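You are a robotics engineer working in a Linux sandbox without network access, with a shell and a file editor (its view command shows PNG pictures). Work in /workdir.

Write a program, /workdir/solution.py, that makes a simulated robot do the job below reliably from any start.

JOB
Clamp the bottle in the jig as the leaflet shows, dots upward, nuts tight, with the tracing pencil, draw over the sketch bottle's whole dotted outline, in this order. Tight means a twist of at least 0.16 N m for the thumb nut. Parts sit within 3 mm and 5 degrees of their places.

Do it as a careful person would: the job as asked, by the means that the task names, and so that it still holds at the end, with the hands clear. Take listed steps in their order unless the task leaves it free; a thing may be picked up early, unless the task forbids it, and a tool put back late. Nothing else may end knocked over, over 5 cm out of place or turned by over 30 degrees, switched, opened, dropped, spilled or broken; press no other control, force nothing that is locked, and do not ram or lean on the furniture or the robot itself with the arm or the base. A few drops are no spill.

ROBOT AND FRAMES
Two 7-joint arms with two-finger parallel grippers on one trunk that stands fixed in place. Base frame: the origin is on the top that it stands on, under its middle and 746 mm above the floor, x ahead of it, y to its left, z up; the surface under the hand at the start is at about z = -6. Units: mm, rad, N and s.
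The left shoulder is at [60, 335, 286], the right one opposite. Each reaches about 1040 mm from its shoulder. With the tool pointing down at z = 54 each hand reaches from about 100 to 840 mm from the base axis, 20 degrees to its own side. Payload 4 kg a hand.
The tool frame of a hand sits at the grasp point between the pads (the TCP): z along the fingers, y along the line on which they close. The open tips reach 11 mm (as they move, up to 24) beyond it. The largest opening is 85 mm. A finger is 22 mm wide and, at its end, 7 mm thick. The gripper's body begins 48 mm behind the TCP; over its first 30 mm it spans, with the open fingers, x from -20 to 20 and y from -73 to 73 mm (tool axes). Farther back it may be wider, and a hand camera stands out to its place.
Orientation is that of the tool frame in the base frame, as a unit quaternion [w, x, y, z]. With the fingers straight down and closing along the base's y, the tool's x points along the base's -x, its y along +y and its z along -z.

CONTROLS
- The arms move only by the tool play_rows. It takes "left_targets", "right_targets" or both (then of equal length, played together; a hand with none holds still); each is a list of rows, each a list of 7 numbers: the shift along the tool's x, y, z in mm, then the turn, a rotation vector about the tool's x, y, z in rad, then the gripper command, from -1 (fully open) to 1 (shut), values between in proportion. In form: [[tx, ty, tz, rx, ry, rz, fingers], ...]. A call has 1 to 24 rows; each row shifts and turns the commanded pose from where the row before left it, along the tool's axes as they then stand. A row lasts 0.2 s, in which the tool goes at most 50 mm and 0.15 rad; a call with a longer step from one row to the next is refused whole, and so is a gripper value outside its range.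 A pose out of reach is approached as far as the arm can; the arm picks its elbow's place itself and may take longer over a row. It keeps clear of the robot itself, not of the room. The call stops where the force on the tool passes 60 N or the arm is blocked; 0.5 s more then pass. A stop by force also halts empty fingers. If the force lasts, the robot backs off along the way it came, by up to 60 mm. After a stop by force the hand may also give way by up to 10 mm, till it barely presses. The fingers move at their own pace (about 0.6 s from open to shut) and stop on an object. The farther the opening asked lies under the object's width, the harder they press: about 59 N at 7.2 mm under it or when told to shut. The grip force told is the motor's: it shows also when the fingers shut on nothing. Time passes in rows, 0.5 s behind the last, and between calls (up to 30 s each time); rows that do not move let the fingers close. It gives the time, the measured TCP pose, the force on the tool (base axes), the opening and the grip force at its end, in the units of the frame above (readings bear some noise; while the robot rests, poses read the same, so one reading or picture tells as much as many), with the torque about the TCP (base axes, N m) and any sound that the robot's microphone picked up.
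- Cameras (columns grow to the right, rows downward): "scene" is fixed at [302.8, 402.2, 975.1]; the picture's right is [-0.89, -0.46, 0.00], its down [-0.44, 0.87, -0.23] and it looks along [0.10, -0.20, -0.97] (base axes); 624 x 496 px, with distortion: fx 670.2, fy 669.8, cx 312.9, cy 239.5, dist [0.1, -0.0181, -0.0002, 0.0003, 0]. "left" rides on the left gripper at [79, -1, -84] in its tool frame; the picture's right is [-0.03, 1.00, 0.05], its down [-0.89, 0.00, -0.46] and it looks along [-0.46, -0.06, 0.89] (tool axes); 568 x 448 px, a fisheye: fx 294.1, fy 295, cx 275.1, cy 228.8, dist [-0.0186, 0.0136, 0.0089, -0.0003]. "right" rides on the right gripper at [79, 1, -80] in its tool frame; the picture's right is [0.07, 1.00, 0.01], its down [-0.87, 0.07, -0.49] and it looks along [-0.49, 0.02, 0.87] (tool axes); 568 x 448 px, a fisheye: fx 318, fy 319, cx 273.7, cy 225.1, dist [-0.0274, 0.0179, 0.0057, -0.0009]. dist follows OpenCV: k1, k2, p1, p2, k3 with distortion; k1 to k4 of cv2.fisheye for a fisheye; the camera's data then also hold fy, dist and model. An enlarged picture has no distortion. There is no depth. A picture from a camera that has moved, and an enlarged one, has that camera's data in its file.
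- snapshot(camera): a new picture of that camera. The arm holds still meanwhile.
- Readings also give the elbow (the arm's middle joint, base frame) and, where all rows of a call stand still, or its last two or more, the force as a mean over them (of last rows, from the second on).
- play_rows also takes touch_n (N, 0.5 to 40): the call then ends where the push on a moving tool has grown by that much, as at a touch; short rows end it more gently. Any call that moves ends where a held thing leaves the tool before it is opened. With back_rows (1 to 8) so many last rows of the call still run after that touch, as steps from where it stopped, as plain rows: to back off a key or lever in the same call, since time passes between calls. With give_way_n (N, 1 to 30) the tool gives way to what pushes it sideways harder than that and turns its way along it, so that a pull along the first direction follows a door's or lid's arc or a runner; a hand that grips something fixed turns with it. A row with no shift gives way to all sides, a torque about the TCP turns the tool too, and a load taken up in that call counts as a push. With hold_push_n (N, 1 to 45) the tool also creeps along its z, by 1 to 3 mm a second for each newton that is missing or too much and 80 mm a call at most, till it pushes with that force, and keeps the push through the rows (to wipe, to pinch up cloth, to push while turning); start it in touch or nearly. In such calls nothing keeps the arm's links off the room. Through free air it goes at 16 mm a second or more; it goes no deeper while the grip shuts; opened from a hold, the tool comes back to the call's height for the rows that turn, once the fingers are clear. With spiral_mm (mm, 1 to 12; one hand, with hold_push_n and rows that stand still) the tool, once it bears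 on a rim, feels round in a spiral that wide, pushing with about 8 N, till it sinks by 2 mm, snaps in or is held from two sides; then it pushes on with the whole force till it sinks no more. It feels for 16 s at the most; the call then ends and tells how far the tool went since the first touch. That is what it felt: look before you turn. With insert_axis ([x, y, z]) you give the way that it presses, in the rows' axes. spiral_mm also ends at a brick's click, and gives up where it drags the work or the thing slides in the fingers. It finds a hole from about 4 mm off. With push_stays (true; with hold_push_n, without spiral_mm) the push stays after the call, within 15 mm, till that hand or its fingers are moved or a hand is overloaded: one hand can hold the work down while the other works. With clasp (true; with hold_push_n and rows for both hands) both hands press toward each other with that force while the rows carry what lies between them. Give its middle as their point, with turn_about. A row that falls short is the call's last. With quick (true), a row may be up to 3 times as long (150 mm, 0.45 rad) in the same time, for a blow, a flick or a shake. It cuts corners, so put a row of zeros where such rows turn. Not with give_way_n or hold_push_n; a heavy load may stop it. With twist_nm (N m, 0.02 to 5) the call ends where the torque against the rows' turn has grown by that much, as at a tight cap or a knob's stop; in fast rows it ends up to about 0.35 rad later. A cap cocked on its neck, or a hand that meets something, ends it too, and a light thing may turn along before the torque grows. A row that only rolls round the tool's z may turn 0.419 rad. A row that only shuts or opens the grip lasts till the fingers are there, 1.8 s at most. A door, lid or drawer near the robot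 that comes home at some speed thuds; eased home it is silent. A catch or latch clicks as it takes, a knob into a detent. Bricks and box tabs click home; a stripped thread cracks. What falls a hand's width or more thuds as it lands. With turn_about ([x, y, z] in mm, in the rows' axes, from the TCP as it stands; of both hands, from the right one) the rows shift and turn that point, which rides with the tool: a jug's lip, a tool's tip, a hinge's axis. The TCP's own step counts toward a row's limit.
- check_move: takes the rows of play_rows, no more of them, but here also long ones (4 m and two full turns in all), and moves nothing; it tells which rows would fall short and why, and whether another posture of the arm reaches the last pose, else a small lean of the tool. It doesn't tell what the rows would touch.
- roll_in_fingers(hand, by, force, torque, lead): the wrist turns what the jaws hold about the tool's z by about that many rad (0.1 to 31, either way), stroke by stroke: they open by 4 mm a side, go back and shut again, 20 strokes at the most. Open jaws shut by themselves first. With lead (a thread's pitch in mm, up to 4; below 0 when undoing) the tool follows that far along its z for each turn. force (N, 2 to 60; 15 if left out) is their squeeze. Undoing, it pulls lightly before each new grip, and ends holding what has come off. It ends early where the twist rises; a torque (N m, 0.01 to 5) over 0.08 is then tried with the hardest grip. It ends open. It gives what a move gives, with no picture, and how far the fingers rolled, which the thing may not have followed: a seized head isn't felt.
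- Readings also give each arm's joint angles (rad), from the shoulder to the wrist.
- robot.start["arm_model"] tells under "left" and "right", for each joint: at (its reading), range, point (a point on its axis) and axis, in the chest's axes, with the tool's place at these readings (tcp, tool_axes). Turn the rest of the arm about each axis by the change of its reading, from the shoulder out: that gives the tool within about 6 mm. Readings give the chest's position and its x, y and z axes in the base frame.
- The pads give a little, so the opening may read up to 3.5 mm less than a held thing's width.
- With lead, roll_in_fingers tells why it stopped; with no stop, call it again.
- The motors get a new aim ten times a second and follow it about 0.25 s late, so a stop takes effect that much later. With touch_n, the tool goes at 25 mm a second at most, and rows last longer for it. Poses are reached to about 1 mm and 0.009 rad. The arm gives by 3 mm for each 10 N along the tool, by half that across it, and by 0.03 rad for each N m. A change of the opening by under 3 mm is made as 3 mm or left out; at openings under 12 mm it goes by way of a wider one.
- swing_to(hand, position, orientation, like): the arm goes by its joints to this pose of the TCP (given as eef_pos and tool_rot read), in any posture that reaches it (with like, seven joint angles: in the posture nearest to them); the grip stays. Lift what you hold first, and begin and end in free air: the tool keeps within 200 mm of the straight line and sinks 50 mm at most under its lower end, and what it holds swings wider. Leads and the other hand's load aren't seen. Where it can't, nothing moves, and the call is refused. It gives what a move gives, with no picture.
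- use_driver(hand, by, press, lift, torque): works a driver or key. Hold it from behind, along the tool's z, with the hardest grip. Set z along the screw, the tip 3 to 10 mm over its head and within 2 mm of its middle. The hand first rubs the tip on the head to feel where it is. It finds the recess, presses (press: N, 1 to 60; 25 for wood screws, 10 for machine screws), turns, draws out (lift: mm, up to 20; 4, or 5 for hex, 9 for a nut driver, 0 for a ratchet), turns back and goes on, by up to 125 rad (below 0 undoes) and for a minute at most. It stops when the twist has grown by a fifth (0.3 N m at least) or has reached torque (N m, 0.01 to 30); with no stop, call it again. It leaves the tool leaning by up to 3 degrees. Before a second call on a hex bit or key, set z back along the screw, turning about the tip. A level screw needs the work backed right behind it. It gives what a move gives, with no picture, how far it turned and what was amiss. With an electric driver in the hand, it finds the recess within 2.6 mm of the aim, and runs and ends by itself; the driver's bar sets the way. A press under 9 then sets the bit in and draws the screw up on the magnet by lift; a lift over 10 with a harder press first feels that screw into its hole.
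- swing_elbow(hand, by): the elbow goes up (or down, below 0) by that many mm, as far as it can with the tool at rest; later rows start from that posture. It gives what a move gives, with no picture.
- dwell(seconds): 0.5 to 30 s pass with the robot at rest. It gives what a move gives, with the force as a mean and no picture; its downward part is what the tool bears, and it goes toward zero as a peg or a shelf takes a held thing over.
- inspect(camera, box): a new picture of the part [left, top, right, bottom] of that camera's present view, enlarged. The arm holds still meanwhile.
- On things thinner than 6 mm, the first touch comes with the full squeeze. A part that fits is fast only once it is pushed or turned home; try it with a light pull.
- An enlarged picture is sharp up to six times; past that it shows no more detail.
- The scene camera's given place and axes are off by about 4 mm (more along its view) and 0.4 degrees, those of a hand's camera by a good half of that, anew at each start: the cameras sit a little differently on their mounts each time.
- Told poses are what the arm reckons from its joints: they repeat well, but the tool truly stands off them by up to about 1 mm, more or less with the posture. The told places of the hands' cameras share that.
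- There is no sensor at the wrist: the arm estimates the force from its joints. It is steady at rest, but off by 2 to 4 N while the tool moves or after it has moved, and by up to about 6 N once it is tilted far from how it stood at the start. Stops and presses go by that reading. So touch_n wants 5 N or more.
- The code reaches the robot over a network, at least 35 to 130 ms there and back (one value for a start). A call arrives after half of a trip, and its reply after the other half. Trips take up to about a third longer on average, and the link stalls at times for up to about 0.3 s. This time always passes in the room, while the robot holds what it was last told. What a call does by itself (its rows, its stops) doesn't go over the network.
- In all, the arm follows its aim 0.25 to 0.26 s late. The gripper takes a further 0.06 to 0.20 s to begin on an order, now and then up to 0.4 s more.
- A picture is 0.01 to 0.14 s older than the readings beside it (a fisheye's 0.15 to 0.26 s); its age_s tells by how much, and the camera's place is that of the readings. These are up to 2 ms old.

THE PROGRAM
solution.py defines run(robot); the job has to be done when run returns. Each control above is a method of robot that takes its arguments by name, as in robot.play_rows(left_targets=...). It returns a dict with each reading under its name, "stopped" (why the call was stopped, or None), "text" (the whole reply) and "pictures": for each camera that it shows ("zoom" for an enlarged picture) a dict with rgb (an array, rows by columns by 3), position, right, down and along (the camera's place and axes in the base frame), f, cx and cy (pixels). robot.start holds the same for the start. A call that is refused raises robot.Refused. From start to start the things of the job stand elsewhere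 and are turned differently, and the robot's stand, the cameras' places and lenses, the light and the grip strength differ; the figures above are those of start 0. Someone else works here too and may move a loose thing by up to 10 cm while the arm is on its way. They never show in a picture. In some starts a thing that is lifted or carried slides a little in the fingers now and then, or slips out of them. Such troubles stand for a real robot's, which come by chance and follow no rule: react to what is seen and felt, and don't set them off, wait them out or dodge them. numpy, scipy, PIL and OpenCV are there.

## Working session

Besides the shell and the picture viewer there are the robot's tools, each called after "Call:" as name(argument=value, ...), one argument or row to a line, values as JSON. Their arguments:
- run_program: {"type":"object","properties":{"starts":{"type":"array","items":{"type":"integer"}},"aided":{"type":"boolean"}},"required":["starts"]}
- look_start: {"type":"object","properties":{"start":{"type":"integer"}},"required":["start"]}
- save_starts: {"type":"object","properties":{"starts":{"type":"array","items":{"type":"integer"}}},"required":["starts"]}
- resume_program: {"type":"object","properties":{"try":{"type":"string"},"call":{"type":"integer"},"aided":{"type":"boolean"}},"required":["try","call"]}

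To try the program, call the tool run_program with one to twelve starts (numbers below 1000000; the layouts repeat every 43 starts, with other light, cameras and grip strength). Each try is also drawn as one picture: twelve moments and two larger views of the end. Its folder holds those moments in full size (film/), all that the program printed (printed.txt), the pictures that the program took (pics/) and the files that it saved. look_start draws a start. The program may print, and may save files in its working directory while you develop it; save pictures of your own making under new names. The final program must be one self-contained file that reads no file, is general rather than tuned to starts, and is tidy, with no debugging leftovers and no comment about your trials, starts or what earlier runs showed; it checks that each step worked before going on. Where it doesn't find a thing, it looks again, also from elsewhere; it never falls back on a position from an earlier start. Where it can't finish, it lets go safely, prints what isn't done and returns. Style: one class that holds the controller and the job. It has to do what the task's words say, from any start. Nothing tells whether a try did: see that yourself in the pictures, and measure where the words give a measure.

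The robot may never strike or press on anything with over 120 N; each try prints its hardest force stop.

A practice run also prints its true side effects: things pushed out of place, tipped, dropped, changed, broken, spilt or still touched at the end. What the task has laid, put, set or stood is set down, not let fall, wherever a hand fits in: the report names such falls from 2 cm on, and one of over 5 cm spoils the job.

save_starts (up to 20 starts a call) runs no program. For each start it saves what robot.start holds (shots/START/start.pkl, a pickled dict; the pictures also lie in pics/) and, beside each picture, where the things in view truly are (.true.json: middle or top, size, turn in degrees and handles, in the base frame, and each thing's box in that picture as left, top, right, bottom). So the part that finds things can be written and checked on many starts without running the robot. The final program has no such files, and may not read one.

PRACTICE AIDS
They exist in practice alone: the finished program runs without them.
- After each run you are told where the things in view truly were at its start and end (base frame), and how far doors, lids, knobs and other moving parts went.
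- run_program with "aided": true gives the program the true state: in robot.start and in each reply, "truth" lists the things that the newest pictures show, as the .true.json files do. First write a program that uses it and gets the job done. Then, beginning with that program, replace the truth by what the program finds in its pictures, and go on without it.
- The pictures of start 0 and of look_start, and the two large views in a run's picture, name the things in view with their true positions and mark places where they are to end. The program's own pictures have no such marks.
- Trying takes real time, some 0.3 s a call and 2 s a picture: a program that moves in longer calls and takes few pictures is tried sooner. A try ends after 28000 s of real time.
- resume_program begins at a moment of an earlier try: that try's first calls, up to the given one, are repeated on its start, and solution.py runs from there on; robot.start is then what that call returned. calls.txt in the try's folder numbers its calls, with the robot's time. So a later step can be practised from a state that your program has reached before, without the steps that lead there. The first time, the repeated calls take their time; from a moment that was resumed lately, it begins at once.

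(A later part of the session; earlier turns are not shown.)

```bash
cd /workdir && ls src dev && wc -l src/*.py && cat src/a_geometry.py src/b_shapes.py
```

```text
dev:
__pycache__
base0.py
build.sh
exp_head.py
lay.py
mont.py
offplan.py
parfit.py
show.py
spy.py
track.py
vz.py
x_fine.py
x_job.py
x_multi.py
x_nut.py
x_room.py
x_settle.py
x_survey.py

src:
a_geometry.py
b_shapes.py
c_fit.py
e_arm.py
f_robot.py
g_plan.py
h_look.py
i_job.py
  130 src/a_geometry.py
  198 src/b_shapes.py
  124 src/c_fit.py
  127 src/e_arm.py
  128 src/f_robot.py
  157 src/g_plan.py
   70 src/h_look.py
  121 src/i_job.py
 1055 total
"""Builds the sketching jig, clamps the bottle in it and traces the bottle's dotted outline.

Lengths are in mm and angles in rad. A pose is a 4 x 4 matrix in the base frame.
"""
import itertools
from functools import lru_cache

import cv2
import numpy as np
from scipy import ndimage
from scipy.spatial import ConvexHull, cKDTree
from scipy.spatial.transform import Rotation

HANDS = ("left", "right")
X, Y, Z = np.eye(3)


# ---------------------------------------------------------------- poses and cameras

def shift(x=0.0, y=0.0, z=0.0):
    pose = np.eye(4)
    pose[:3, 3] = x, y, z
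    return pose


def turn(vector):
    pose = np.eye(4)
    pose[:3, :3] = Rotation.from_rotvec(vector).as_matrix()
    return pose


def flat_pose(x, y, z, yaw):
    return shift(x, y, z) @ turn(yaw * Z)


def pointing_down(x, y, z, yaw):
    """A tool pose with the fingers down and the camera's side toward yaw."""
    return flat_pose(x, y, z, yaw) @ turn(np.pi * X)


def wrapped(angle):
    return (angle + np.pi) % (2 * np.pi) - np.pi


def inverse(pose):
    return np.linalg.inv(pose)


def carried(pose, points):
    return np.asarray(points, float) @ pose[:3, :3].T + pose[:3, 3]


def yaw_of(pose):
    return np.arctan2(pose[1, 0], pose[0, 0])


def level(pose):
    """The frame at a pose's place that has its yaw and no tilt."""
    return flat_pose(*pose[:3, 3], yaw_of(pose))


def rotation_vector(pose):
    return Rotation.from_matrix(pose[:3, :3]).as_rotvec()


def gap(a, b):
    """Distance and angle between two poses."""
    return norm(a[:3, 3] - b[:3, 3]), norm(rotation_vector(inverse(a) @ b))


def norm(v):
    return np.linalg.norm(v, axis=-1)


def unit(v):
    return v / (norm(v)[..., None] + 1e-12)


def nudged(pose, frame, twist):
    """The pose after a shift and a turn given in the axes, and about the origin, of frame."""
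    return frame @ shift(*twist[:3]) @ turn(twist[3:]) @ inverse(frame) @ pose


def told_camera_pose(picture):
    pose = shift(*picture["position"])
    axes = np.column_stack([picture["right"], picture["down"], picture["along"]])
    pose[:3, :3] = Rotation.from_matrix(axes).as_matrix()
    return pose


def project(view, points):
    """Pixels of base-frame points in a view (a picture that carries its camera's pose)."""
    p = (points - view["pose"][:3, 3]) @ view["pose"][:3, :3]
    k = view.get("dist")
    if view.get("model") == "fisheye":
        r = norm(p[..., :2]) + 1e-9
        t = np.minimum(np.arctan2(r, p[..., 2]), 1.6)
        t2 = t * t
        xy = p[..., :2] * (t * (1 + t2 * (k[0] + t2 * (k[1] + t2 * (k[2] + t2 * k[3])))) / r)[..., None]
    else:
        xy = np.clip(p[..., :2] / np.maximum(p[..., 2:], 1e-3), -20, 20)
        if k is not None:
            r2 = np.minimum((xy * xy).sum(-1, keepdims=True), 1.5)
            xy = xy * (1 + r2 * (k[0] + r2 * (k[1] + r2 * k[4])))
    return xy * [view["f"], view.get("fy", view["f"])] + [view["cx"], view["cy"]]


def in_picture(view, pixels, margin=2):
    height, width = view["rgb"].shape[:2]
    return ((pixels > margin) & (pixels < [width - 1 - margin, height - 1 - margin])).all(-1)


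def sight_lines(view, pixels):
    """Unit rays through pixels of an undistorted view."""
    xy = (np.asarray(pixels, float) - [view["cx"], view["cy"]]) / view["f"]
    return unit(np.concatenate([xy, np.ones_like(xy[..., :1])], -1)) @ view["pose"][:3, :3].T


def sample(image, pixels):
    pixels = pixels.astype(np.float32)
    return cv2.remap(image, pixels[..., 0], pixels[..., 1], cv2.INTER_LINEAR, borderMode=cv2.BORDER_REPLICATE)


def tones(view, blur):
    """The smoothed logarithm of a view's colours, in which contrast doesn't depend on the light."""
    blur = round(float(2 ** (round(2 * np.log2(max(blur, 0.7))) / 2)), 2)
    store = view.setdefault("tones", {})
    if blur not in store:
        store[blur] = np.log(cv2.GaussianBlur(view["rgb"].astype(np.float32), (0, 0), blur) + 30)
    return store[blur]


# ---------------------------------------------------------------- shapes of the kit and of the hand
# A shape has sampled edges, round surfaces whose silhouette depends on the eye, and convex solids.
# Its frame lies under its middle, with x along its length.

JIG, BELLY_CHOCK, NECK_CHOCK, BAR = "jig base", "belly chock", "neck chock", "clamp bar"
BOTTLE, REST, PENCIL, PENCIL_BLOCK = "sketch bottle", "bottle rest", "tracing pencil", "pencil block"
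NUTS, LEAFLET = ("first thumb nut", "second thumb nut"), "leaflet"

HOLE_OFFSET = 37.0
PLATE_TOP, PEG_TOP, STUD_TOP = 20.0, 42.2, 100.2
PEG_X, STUD_X, STOP_X = 44.0, -65.0, 83.5
NUT_HEIGHT, BLOCK_HEIGHT, PENCIL_IN_BLOCK, BOTTLE_IN_REST = 14.0, 46.0, 12.0, 38.5
BOTTLE_IN_JIG, BAR_IN_JIG = 60.5, 61.5
# The bottle's frame lies on its axis, with x toward its bottom and z toward the dots.
BOTTLE_NECK = [(-82.7, 0), (-82.7, 14.1), (-80.7, 14.8), (-76, 14.4), (-50, 14.9)]
BOTTLE_BODY = [(-50, 14.9), (-47, 17.7), (-42.5, 19.1), (-5, 23.9), (10, 26.2), (20, 26.2), (32, 25.9), (58, 25.9),
               (68, 26.2), (74, 25.9), (78.5, 24.5), (81.5, 19), (82, 14), (82, 0)]
PAD_LENGTH, PAD_WIDTH, PAD_THICKNESS = 37.5, 22.0, 7.0


def hull(points):
    return np.unique(ConvexHull(np.asarray(points, float)).equations.round(5), axis=0)


def segment(a, b, spacing=1.5):
    a, b = np.asarray(a, float), np.asarray(b, float)
    count = int(np.clip(norm(b - a) / spacing, 2, 60))
    inset = min(1.5 / norm(b - a), 0.3)
    points = a + np.outer(np.linspace(inset, 1 - inset, count), b - a)
    return np.hstack([points, np.tile(unit(b - a), (count, 1))])


def circle(centre, radius, count):
    angles = np.linspace(0, 2 * np.pi, count, endpoint=False)
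    out = np.outer(np.cos(angles), X) + np.outer(np.sin(angles), Y)
    return np.hstack([centre + radius * out, np.cross(Z, out)])


def prism(profile, near, far, pieces=None, spacing=1.5):
    """A polygon in x and z, drawn out along y; pieces are its convex parts."""
    edges = []
    for (x0, z0), (x1, z1) in zip(profile, profile[1:] + profile[:1]):
        edges += [segment((x0, y, z0), (x1, y, z1), spacing) for y in (near, far)]
        edges.append(segment((x0, near, z0), (x0, far, z0), spacing))
    solids = [hull([(x, y, z) for x, z in piece for y in (near, far)]) for piece in pieces or [profile]]
    return dict(edges=edges, solids=solids)


def block(x0, x1, y0, y1, z0, z1, spacing=1.5):
    return prism([(x0, z0), (x1, z0), (x1, z1), (x0, z1)], y0, y1, spacing=spacing)


def lathe(frame, profile, spacing=1.5):
    """A round body along the z of frame; profile lists heights and radii, from bottom to top."""
    heights, radii = np.transpose(profile)
    at = np.arange(heights[0] + spacing / 2, heights[-1], spacing)
    slope = (np.interp(at + 0.1, heights, radii) - np.interp(at - 0.1, heights, radii)) / 0.2
    creases = []
    for below, (height, radius), above in zip(profile, profile[1:], profile[2:]):
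        ring = circle(height * Z, radius, max(12, int(2 * np.pi * radius / spacing)))
        out = np.cross(ring[:, 3:], Z)
        normals = [(height - below[0]) * out - (radius - below[1]) * Z, (above[0] - height) * out - (above[1] - radius) * Z]
        creases.append(np.stack([carried(frame, ring[:, :3]), *[v @ frame[:3, :3].T for v in (ring[:, 3:], *normals)]], 1))
    skin = np.vstack([circle(h * Z, r, 12)[:, :3] for h, r in profile])
    return dict(rounds=[(frame, at, np.interp(at, heights, radii), slope)], creases=creases,
                solids=[hull(carried(frame, skin))], skin=[carried(frame, skin)])


def rims(*circles):
    return dict(edges=[circle(*c) for c in circles])


def assemble(*pieces, radius=50.0, vague=0.25):
    """One shape of several pieces; vague is how closely, in mm, real edges follow it."""
    def joined(key):
        return [item for piece in pieces for item in piece.get(key, [])]

    edges = np.vstack([np.zeros((0, 6)), *joined("edges")])
    return dict(edges=edges, creases=np.vstack([np.zeros((0, 4, 3)), *joined("creases")]), rounds=joined("rounds"),
                solids=joined("solids"), skin=np.vstack([edges[::3, :3], *joined("skin")]), radius=radius, vague=vague)


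def notched_block(width, height, mouth, depth, bore, notch_up):
    """A chock or the clamp bar: a block with a V notch and a hole at each end."""
    floor, level = mouth - depth, height - depth
    half = [(46, 0), (46, height), (mouth, height), (floor, level)]
    profile = half + [(-x, z) for x, z in reversed(half)]
    pieces = [[(-46, 0), (46, 0), (46, level), (-46, level)], half + [(floor, 0)],
              [(-x, z) for x, z in half + [(floor, 0)]]]
    if not notch_up:
        profile, *pieces = [[(x, height - z) for x, z in p] for p in (profile, *pieces)]
    holes = rims(*[((x, 0, height), bore / 2, 30) for x in (-HOLE_OFFSET, HOLE_OFFSET)])
    return dict(assemble(prism(profile, -width / 2, width / 2, pieces), holes), width=width, height=height)


def pin_pair(x, top, radius):
    """The pegs or the studs, as pieces."""
    profile = [(PLATE_TOP, radius), (top - 2, radius), (top, 0.68 * radius), (top, 0)]
    return [lathe(shift(x, y), profile, (top - PLATE_TOP) / 30) for y in (-HOLE_OFFSET, HOLE_OFFSET)] + [
        rims(*[((x, y, z), r, 20) for y in (-HOLE_OFFSET, HOLE_OFFSET) for z, r in profile[::2]])]


def jig_shape():
    return assemble(block(-115, 115, -60, 60, 4, PLATE_TOP - 0.8, 4), block(STOP_X, 95.5, -20, 20, PLATE_TOP, 55.7),
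                    *pin_pair(PEG_X, PEG_TOP, 4), *pin_pair(STUD_X, STUD_TOP, 3), radius=130.0)


def tip_reach(opening):
    """How far the finger tips reach beyond the TCP."""
    return np.sqrt(57.15 ** 2 - (opening / 2 - 5.2) ** 2) - 32.7


@lru_cache(maxsize=None)
def hand_solids(opening):
    """Convex parts of the hand in the tool frame: pads, fingers, links and palm, then what lies behind the lens."""
    tip, pad = tip_reach(opening), opening / 2

    def part(x0, x1, section):
        return hull([(x, y, z) for x in (x0, x1) for y, z in section])

    def pair(half, section):
        return [part(-half, half, [(side * y, z) for y, z in section]) for side in (-1, 1)]

    def box(y0, y1, z0, z1):
        return list(itertools.product((y0, y1), (z0, z1)))

    return (pair(PAD_WIDTH / 2, box(pad, pad + PAD_THICKNESS, tip - PAD_LENGTH, tip))
            + pair(8, box(pad + PAD_THICKNESS, pad + 14.5, tip - 42, tip - 6))
            + pair(20, [(pad + 1, tip - 40), (pad + 8, tip - 37.5), (pad + 30, tip - 45), (pad + 34, tip - 53),
                        (70, tip - 92), (68, tip - 106), (35, -100), (6, -82)])
            + [part(-20, 20, [(-22, -48), (22, -48), (-43, -80), (43, -80)]),
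               part(-38, 38, box(-43, 43, -160, -78)), part(-62, 0, box(-21, 21, -128, -86)),
               part(40, 102, box(-17, 17, -125, -76)), part(0, 82, box(-46, 46, -180, -136)),
               part(-44, 44, box(-44, 44, -350, -160))])


def pads_shape(front=10.0, tip=9.0, length=35.0, inner=44.8, outer=49.95):
    """The light strips on the open pads that the hand's camera looks at."""
    edges = []
    for y0, y1 in ((inner, outer), (-inner, -outer)):
        edges += [segment((front, y, tip - length), (front, y, tip - 6), 1.0) for y in (y0, y1)]
        edges += [segment((front, y0, z), (front, y1, z), 0.4) for z in (tip - length, tip)]
    return assemble(dict(edges=edges), vague=0.15)


def pencil_shape(low=34.5, high=73.0, end=110.5, sleeve=8.4, body=3.8, cone=16.0):
    """Its frame lies at its tip, with z along it."""
    return assemble(lathe(np.eye(4), [(0, 0), (0, 0.5), (cone, body), (low, body)], 1.0),
                    lathe(np.eye(4), [(low, body), (low, sleeve), (high, sleeve)], 1.0), rims((high * Z, sleeve, 50)),
                    lathe(np.eye(4), [(high, body), (end, body), (113, 0)], 1.0), radius=60.0)


def rest_shape():
    """The bottle's rest, in the frame of the bottle that lies in it."""
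    return assemble(block(-84, 66, -36, 36, -BOTTLE_IN_REST, -33), block(-76, -58, -36, 36, -33, -5),
                    block(36, 60, -36, 36, -33, -12))


def leaflet_shape():
    """The most room that the leaflet and its prop take; the frame lies at the middle of its foot, y pointing back."""
    slices = [segment((x, 0, 0), (x, 145, 290), 5) for x in np.linspace(-232, 232, 20)]
    slices += [segment((x, 145, 290), (x, 215, 0), 5) for x in (-232, 0, 232)]
    return assemble(dict(edges=[*slices, segment((-232, 145, 290), (232, 145, 290), 5)]))


def gripped(shape, width, tips, spins=2, offsets=(0,), rolls=(0,)):
    """A shape with the ways to take it: its width between the pads, and the height of the finger tips on it.

    A grip is a tool pose in the shape's frame with a cost, which is least for a plain one.
    """
    grips = []
    for lean, roll, along, spin in itertools.product((0, 0.15, -0.15, 0.3, -0.3, 0.45, -0.45), rolls, offsets, range(spins)):
        pose = (turn(roll * X) @ flat_pose(along, 0, tips + 0.4 * PAD_WIDTH * abs(lean), 2 * np.pi * spin / spins)
                @ turn(lean * Y) @ pointing_down(0, 0, tip_reach(width), 0))
        grips.append((40 * np.hypot(lean, roll) + 0.25 * abs(along - offsets[0]), pose))
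    return dict(shape, width=width, grips=sorted(grips, key=lambda grip: grip[0]))


def nut_shape():
    return assemble(lathe(np.eye(4), [(4, 11.8), (NUT_HEIGHT, 11.8)]),
                    rims((NUT_HEIGHT * Z, 11.6, 70), (4 * Z, 11.7, 50), (NUT_HEIGHT * Z, 3.8, 40)), radius=12.0)


SHAPES = {
    JIG: jig_shape(),
    BELLY_CHOCK: gripped(notched_block(24, 30, 26.8, 21.7, 8.7, True), 24, 4, offsets=(0, -16, 16)),
    NECK_CHOCK: gripped(notched_block(22, 40, 21.5, 18, 6.8, True), 22, 13, offsets=(0, -16, 16)),
    BAR: gripped(notched_block(22, 24, 21.5, 17, 7.0, False), 22, 15, offsets=(0, -16, 16)),
    BOTTLE: gripped(assemble(*[lathe(turn(np.pi / 2 * Y), part) for part in (BOTTLE_NECK, BOTTLE_BODY)],
                             radius=85.0, vague=0.4), 52, -15, offsets=(12, 0), rolls=(0, -0.2, 0.2, -0.4, 0.4)),
    PENCIL: gripped(pencil_shape(), 17, 47, spins=16),
    **dict.fromkeys(NUTS, gripped(nut_shape(), 24, 3.5, spins=16)),
    PENCIL_BLOCK: assemble(block(-25, 25, -25, 25, 0, BLOCK_HEIGHT), radius=35.0),
    REST: rest_shape(),
    LEAFLET: leaflet_shape(),
}
```

```bash
cd /workdir && cat src/c_fit.py src/e_arm.py
```

```text
# ---------------------------------------------------------------- fitting shapes to pictures

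def hidden(points, eye, bodies):
    """Which points the bodies, as (solids, pose) pairs, screen from the eye."""
    screened = np.zeros(len(points), bool)
    for solids, pose in bodies:
        back = inverse(pose)
        local, local_eye = carried(back, points), carried(back, eye)
        for faces in solids:
            start = local @ faces[:, :3].T + faces[:, 3] + 0.15
            slope = (local_eye - local) @ faces[:, :3].T + 1e-9
            cut = -start / slope
            screened |= np.where(slope < 0, cut, 0).max(1).clip(0) < np.where(slope > 0, cut, 1).min(1)
    return screened


def outline(shape, eye):
    """Points and tangents of a shape's edges and of its silhouette from an eye in its own frame."""
    creases = shape["creases"]
    creases = creases[((eye - creases[:, :1]) * creases[:, 2:]).sum(-1).prod(1) < 0]
    points, tangents = [shape["edges"][:, :3], creases[:, 0]], [shape["edges"][:, 3:], creases[:, 1]]
    for frame, height, radius, slope in shape["rounds"]:
        e = carried(inverse(frame), eye)
        cosine = (radius + slope * (e[2] - height)) / (np.hypot(e[0], e[1]) + 1e-9)
        ok = np.abs(cosine) < 0.98
        for side in (-1, 1):
            angle = np.arctan2(e[1], e[0]) + side * np.arccos(cosine[ok])
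            out = np.outer(np.cos(angle), X) + np.outer(np.sin(angle), Y)
            points.append(carried(frame, out * radius[ok, None] + np.outer(height[ok], Z)))
            tangents.append(unit(out * slope[ok, None] + Z) @ frame[:3, :3].T)
    return np.vstack(points), np.vstack(tangents)


def edge_profiles(shape, pose, views, frame, reach, others, steps=15):
    """Contrast across the visible edges of a shape, sampled to reach mm on either side of them.

    Gives, for each edge point, the contrasts, the spacing of the samples in mm, and how far the edge
    moves for each part of a twist in frame.
    """
    found = [(np.zeros((0, 2 * steps + 1)), np.zeros(0), np.zeros((0, 6)))]
    for view in views:
        eye = view["pose"][:3, 3]
        points, tangents = outline(shape, carried(inverse(pose), eye))
        points, tangents = carried(pose, points), tangents @ pose[:3, :3].T
        across = np.cross(tangents, unit(points - eye))
        ok = in_picture(view, project(view, points), 5) & (norm(across) > 0.2)
        ok[ok] = ~hidden(points[ok], eye, [(shape["solids"], pose), *view["screens"], *others])
        if not ok.any():
            continue
        points, tangents, across = points[ok], tangents[ok], unit(across[ok])
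        pixels = project(view, points)
        along = unit(project(view, points + 0.1 * tangents) - pixels)
        per_mm = (project(view, points + 0.1 * across) - pixels) * 10
        per_mm -= along * (per_mm * along).sum(1, keepdims=True)
        scale = np.median(norm(per_mm))
        spacing = max(reach / steps, 0.3 / scale)
        blur = max(1.0, 0.8 * spacing * scale)
        line = pixels[:, None] + per_mm[:, None] * (np.arange(-steps, steps + 1) * spacing)[:, None]
        image = tones(view, blur)
        over, beside = blur * unit(per_mm)[:, None], 1.5 * blur * along[:, None]
        ahead = [sample(image, line + over + k * beside) for k in (-1, 0, 1)]
        behind = [sample(image, line - over + k * beside) for k in (-1, 0, 1)]
        contrast = norm(sum(ahead) - sum(behind)) / 3
        askew = norm(ahead[2] + behind[2] - ahead[0] - behind[0]) / 3
        lever = np.cross(points - frame[:3, 3], across)
        found.append(((contrast - askew).clip(0), np.full(len(points), spacing),
                      np.hstack([across @ frame[:3, :3], lever @ frame[:3, :3]])))
    return [np.concatenate(part) for part in zip(*found)]


def search_pose(shape, pose, views, frame, spans, others=()):
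    """The pose with the strongest edges among all twists in frame that stay within spans."""
    spans = np.asarray(spans, float)
    reach = norm(spans[:3]) + 0.5 * norm(spans[3:]) * shape["radius"]
    contrast, spacing, motion = edge_profiles(shape, pose, views, frame, reach, others, steps=24)
    if len(contrast) < 12:
        return pose
    some = slice(None, None, 1 + len(contrast) // 350)
    merit = np.pad(contrast / (contrast + 0.06), ((0, 0), (1, 1)))[some]
    counts = (25, 25, 25, 11, 11, 11) if np.count_nonzero(spans[:3]) < 3 else (17, 17, 17, 5, 5, 5)
    ranges = [np.linspace(-s, s, n) if s else [0.0] for s, n in zip(spans, counts)]
    twists = np.stack(np.meshgrid(*ranges), -1).reshape(-1, 6)
    cells = (twists @ (motion / spacing[:, None])[some].T + 25.5).astype(int).clip(0, 50)
    return nudged(pose, frame, twists[merit[np.arange(len(merit)), cells].sum(1).argmax()])


def nearest_edges(contrast, spacing):
    """For each profile the offset in mm of its best peak near the middle, and that peak's contrast."""
    steps = contrast.shape[1] // 2
    left, middle, right = contrast[:, :-2], contrast[:, 1:-1], contrast[:, 2:]
    offsets = np.arange(1 - steps, steps)
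    merit = np.where((middle >= left) & (middle > right), middle / (middle + 0.08), 0)
    best = np.arange(len(contrast)), (merit * np.exp(-2 * (offsets / steps) ** 2)).argmax(1)
    bend = np.minimum(left[best] + right[best] - 2 * middle[best], -1e-9)
    fraction = (0.5 * (left[best] - right[best]) / bend).clip(-0.5, 0.5)
    return (offsets[best[1]] + fraction) * spacing, np.where(merit[best] > 0, middle[best], 0)


def refine_pose(shape, pose, views, frame, slack, others=(), reaches=(2.0, 1.2, 1.0)):
    """Least-squares fit to the nearest edges; slack is how much each part of a twist in frame may give.

    Gives the pose and its support: the share of the visible edges that the pictures show, taken
    along the frame's x or y, whichever is less.
    """
    stiffness = 1 / np.maximum(slack, 1e-7) ** 2
    total, support = np.zeros(6), 0.0
    for reach in reaches:
        contrast, spacing, motion = edge_profiles(shape, pose, views, frame, reach, others)
        if len(contrast) < 12:
            return pose, 0.0
        offset, strength = nearest_edges(contrast, spacing)
        noise = np.maximum(3 * spacing, shape["vague"])
        twist = np.zeros(6)
        for width in (3, 2, 1, 1):
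            miss = (offset - motion @ twist) / (width * noise)
            weight = strength ** 2 / (strength ** 2 + 0.04 ** 2) / (1 + miss ** 2) ** 2 / (2 * noise) ** 2
            normal = (motion.T * weight) @ motion + np.diag(stiffness)
            twist = np.linalg.solve(normal, motion.T @ (weight * offset) - stiffness * total)
        pose, total = nudged(pose, frame, twist), total + twist
        met = (np.abs(offset - motion @ twist) < 1.7 * noise) & (strength > 0.035)
        support = min(np.average(met, weights=motion[:, axis] ** 2 + 1e-6) for axis in (0, 1))
    return pose, float(support)


# ---------------------------------------------------------------- the arms' reach and clearance

def arm_description(start, hand):
    """Lengths, limits and senses of an arm, from the model that the robot gives."""
    model = start["arm_model"][hand]
    chest = shift(*start["chest position"])
    chest[:3, :3] = np.transpose(start["chest axes"])
    points = carried(chest, model["point"])
    tool = shift(*start[hand + "_eef_pos"])
    tool[:3, :3] = Rotation.from_quat(np.roll(start[hand + "_tool_rot"], -1)).as_matrix()
    arm = dict(shoulder=np.append(points[0, :2], points[1, 2]), upper=norm(points[3] - points[1]),
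               fore=norm(points[5] - points[3]), hand=norm(tool[:3, 3] - points[5]),
               limits=np.array(model["range"])[:, 1], roll_zero=0.0,
               roll_sense=np.sign(chest[:3, :3] @ model["axis"][6] @ tool[:3, 2]),
               mount=inverse(tool) @ told_camera_pose(start["pictures"][hand]))
    hinge = tool[:3, :3].T @ np.cross(points[5] - points[3], tool[:3, 2])
    arm["roll_zero"] = model["at"][6] + arm["roll_sense"] * np.arctan2(hinge[1], hinge[0])
    return arm


def posture(arm, tool):
    """How the arm stands, elbow up, at a tool pose: its elbow, wrist, last joint and reach to spare in mm."""
    wrist = tool[:3, 3] - arm["hand"] * tool[:3, 2]
    line = wrist - arm["shoulder"]
    upper, fore, span = arm["upper"], arm["fore"], norm(line)
    folded = np.sqrt(upper ** 2 + fore ** 2 + 2 * upper * fore * np.cos(arm["limits"][3]))
    foot = np.clip((upper ** 2 - fore ** 2 + span ** 2) / (2 * span), -upper, upper)
    upward = unit(Z - line * line[2] / span ** 2)
    elbow = arm["shoulder"] + foot * line / span + np.sqrt(upper ** 2 - foot ** 2) * upward
    forearm = unit(wrist - elbow)
    hinge = tool[:3, :3].T @ np.cross(forearm, tool[:3, 2])
    if hinge @ tool[:3, :3].T @ np.cross(upward, line) < 0:
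        hinge = -hinge
    bend = np.arccos(np.clip(forearm @ tool[:3, 2], -1, 1))
    return dict(elbow=elbow, wrist=wrist, bend=bend,
                roll=wrapped(arm["roll_zero"] - arm["roll_sense"] * np.arctan2(hinge[1], hinge[0])),
                spare=min(span - folded, upper + fore - span, 300 * (arm["limits"][5] - bend)))


def beads(a, b, radius, spacing=25.0):
    """Spheres (x, y, z, radius) in a row from a to b."""
    centres = np.linspace(a, b, int(norm(np.subtract(b, a)) / spacing) + 2)
    return np.column_stack([centres, np.full(len(centres), radius)])


def trunk_spheres(arms):
    """The robot's own stand: its foot, bracket and mast, and the columns under the shoulders."""
    foot = [beads(p, p + 60 * Z, 15) for p in circle(0 * Z, 42, 16)[:, :3]]
    columns = [beads(arm["shoulder"] * [1, 1, 0], arm["shoulder"], 52) for arm in arms]
    return np.vstack([*foot, *columns, beads((30, 0, 100), (-100, 0, 100), 25),
                      beads((30, 0, 125), (-210, 0, 800), 22)])


def arm_spheres(arm, tool, elbow):
    wrist = tool[:3, 3] - arm["hand"] * tool[:3, 2]
    return np.vstack([beads(arm["shoulder"], elbow, 60, 40), beads(elbow, wrist, 55, 40),
                      beads(wrist, tool[:3, 3], 60, 40), beads(*carried(tool, [(50, 0, -160), (60, 0, -100)]), 50)])


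def solid_clearance(solids, pose, spheres):
    """The least distance in mm between convex solids and spheres."""
    if not len(spheres):
        return np.inf
    faces = np.vstack(solids)
    outside = carried(inverse(pose), spheres[:, :3]) @ faces[:, :3].T + faces[:, 3]
    firsts = np.cumsum([0] + [len(solid) for solid in solids[:-1]])
    return (np.maximum.reduceat(outside, firsts, axis=1).min(1) - spheres[:, 3]).min()


def clearance(arm, tool, opening, spheres):
    """The least distance in mm from the hand and the forearm to the spheres, up to 80."""
    stand = posture(arm, tool)
    centres, radii = spheres[:, :3], spheres[:, 3]

    def from_link(a, b):
        share = ((centres - a) @ (b - a) / norm(b - a) ** 2).clip(0, 1)
        return norm(centres - a - np.outer(share, b - a)) - radii

    near = spheres[from_link(stand["wrist"], tool[:3, 3]) < 180]
    return min(80.0, from_link(stand["elbow"], stand["wrist"]).min(initial=np.inf) - 48,
               solid_clearance(hand_solids(round(opening)), tool, near))


def spin_and_lean(tool):
    """A tool's turn split into its yaw and the rotation vector that leans it from straight down."""
    axis = np.cross(-Z, tool[:3, 2])
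    lean = unit(axis) * np.arctan2(norm(axis), -tool[2, 2])
    return yaw_of(turn(-lean) @ tool), lean


def sweep(arm, start, goal, roll):
    """Poses, a row apart, that swing the wrist round the shoulder and keep the last joint (now at roll) in range."""
    def coordinates(tool):
        x, y, z = posture(arm, tool)["wrist"] - arm["shoulder"]
        spin, lean = spin_and_lean(tool)
        return np.array([np.arctan2(y, x), np.hypot(x, y), z, spin, *lean])

    def pose_at(c):
        wrist = arm["shoulder"] + [c[1] * np.cos(c[0]), c[1] * np.sin(c[0]), c[2]]
        return shift(*wrist) @ turn(c[4:]) @ pointing_down(0, 0, -arm["hand"], c[3])

    first = coordinates(start)
    change = coordinates(goal) - first
    needed = change[0] - arm["roll_sense"] * (posture(arm, goal)["roll"] - roll)
    change[3] = needed + wrapped(change[3] - needed)
    coarse = [pose_at(first + change * t) for t in np.linspace(0, 1, 9)]
    count = int(8 * (np.array([gap(a, b) for a, b in zip(coarse, coarse[1:])]) / [42, 0.135]).max()) + 1
    return [pose_at(first + change * t) for t in np.arange(1, count + 1) / count]


def within_reach(arm, tool, spare=15.0):
    """The tool pose, drawn in toward the shoulder if it lies too far out."""
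    line = posture(arm, tool)["wrist"] - arm["shoulder"]
    radius = np.sqrt(max((arm["upper"] + arm["fore"] - spare) ** 2 - line[2] ** 2, 0))
    return shift(*unit(line[:2]) * min(0, radius - norm(line[:2]))) @ tool


def at_radius(arm, tool, radius):
    """The tool pose with its wrist at that distance from the shoulder's axis."""
    line = (posture(arm, tool)["wrist"] - arm["shoulder"])[:2]
    return shift(*unit(line) * (radius - norm(line))) @ tool


def at_height(pose, z):
    return shift(z=z - pose[2, 3]) @ pose
```

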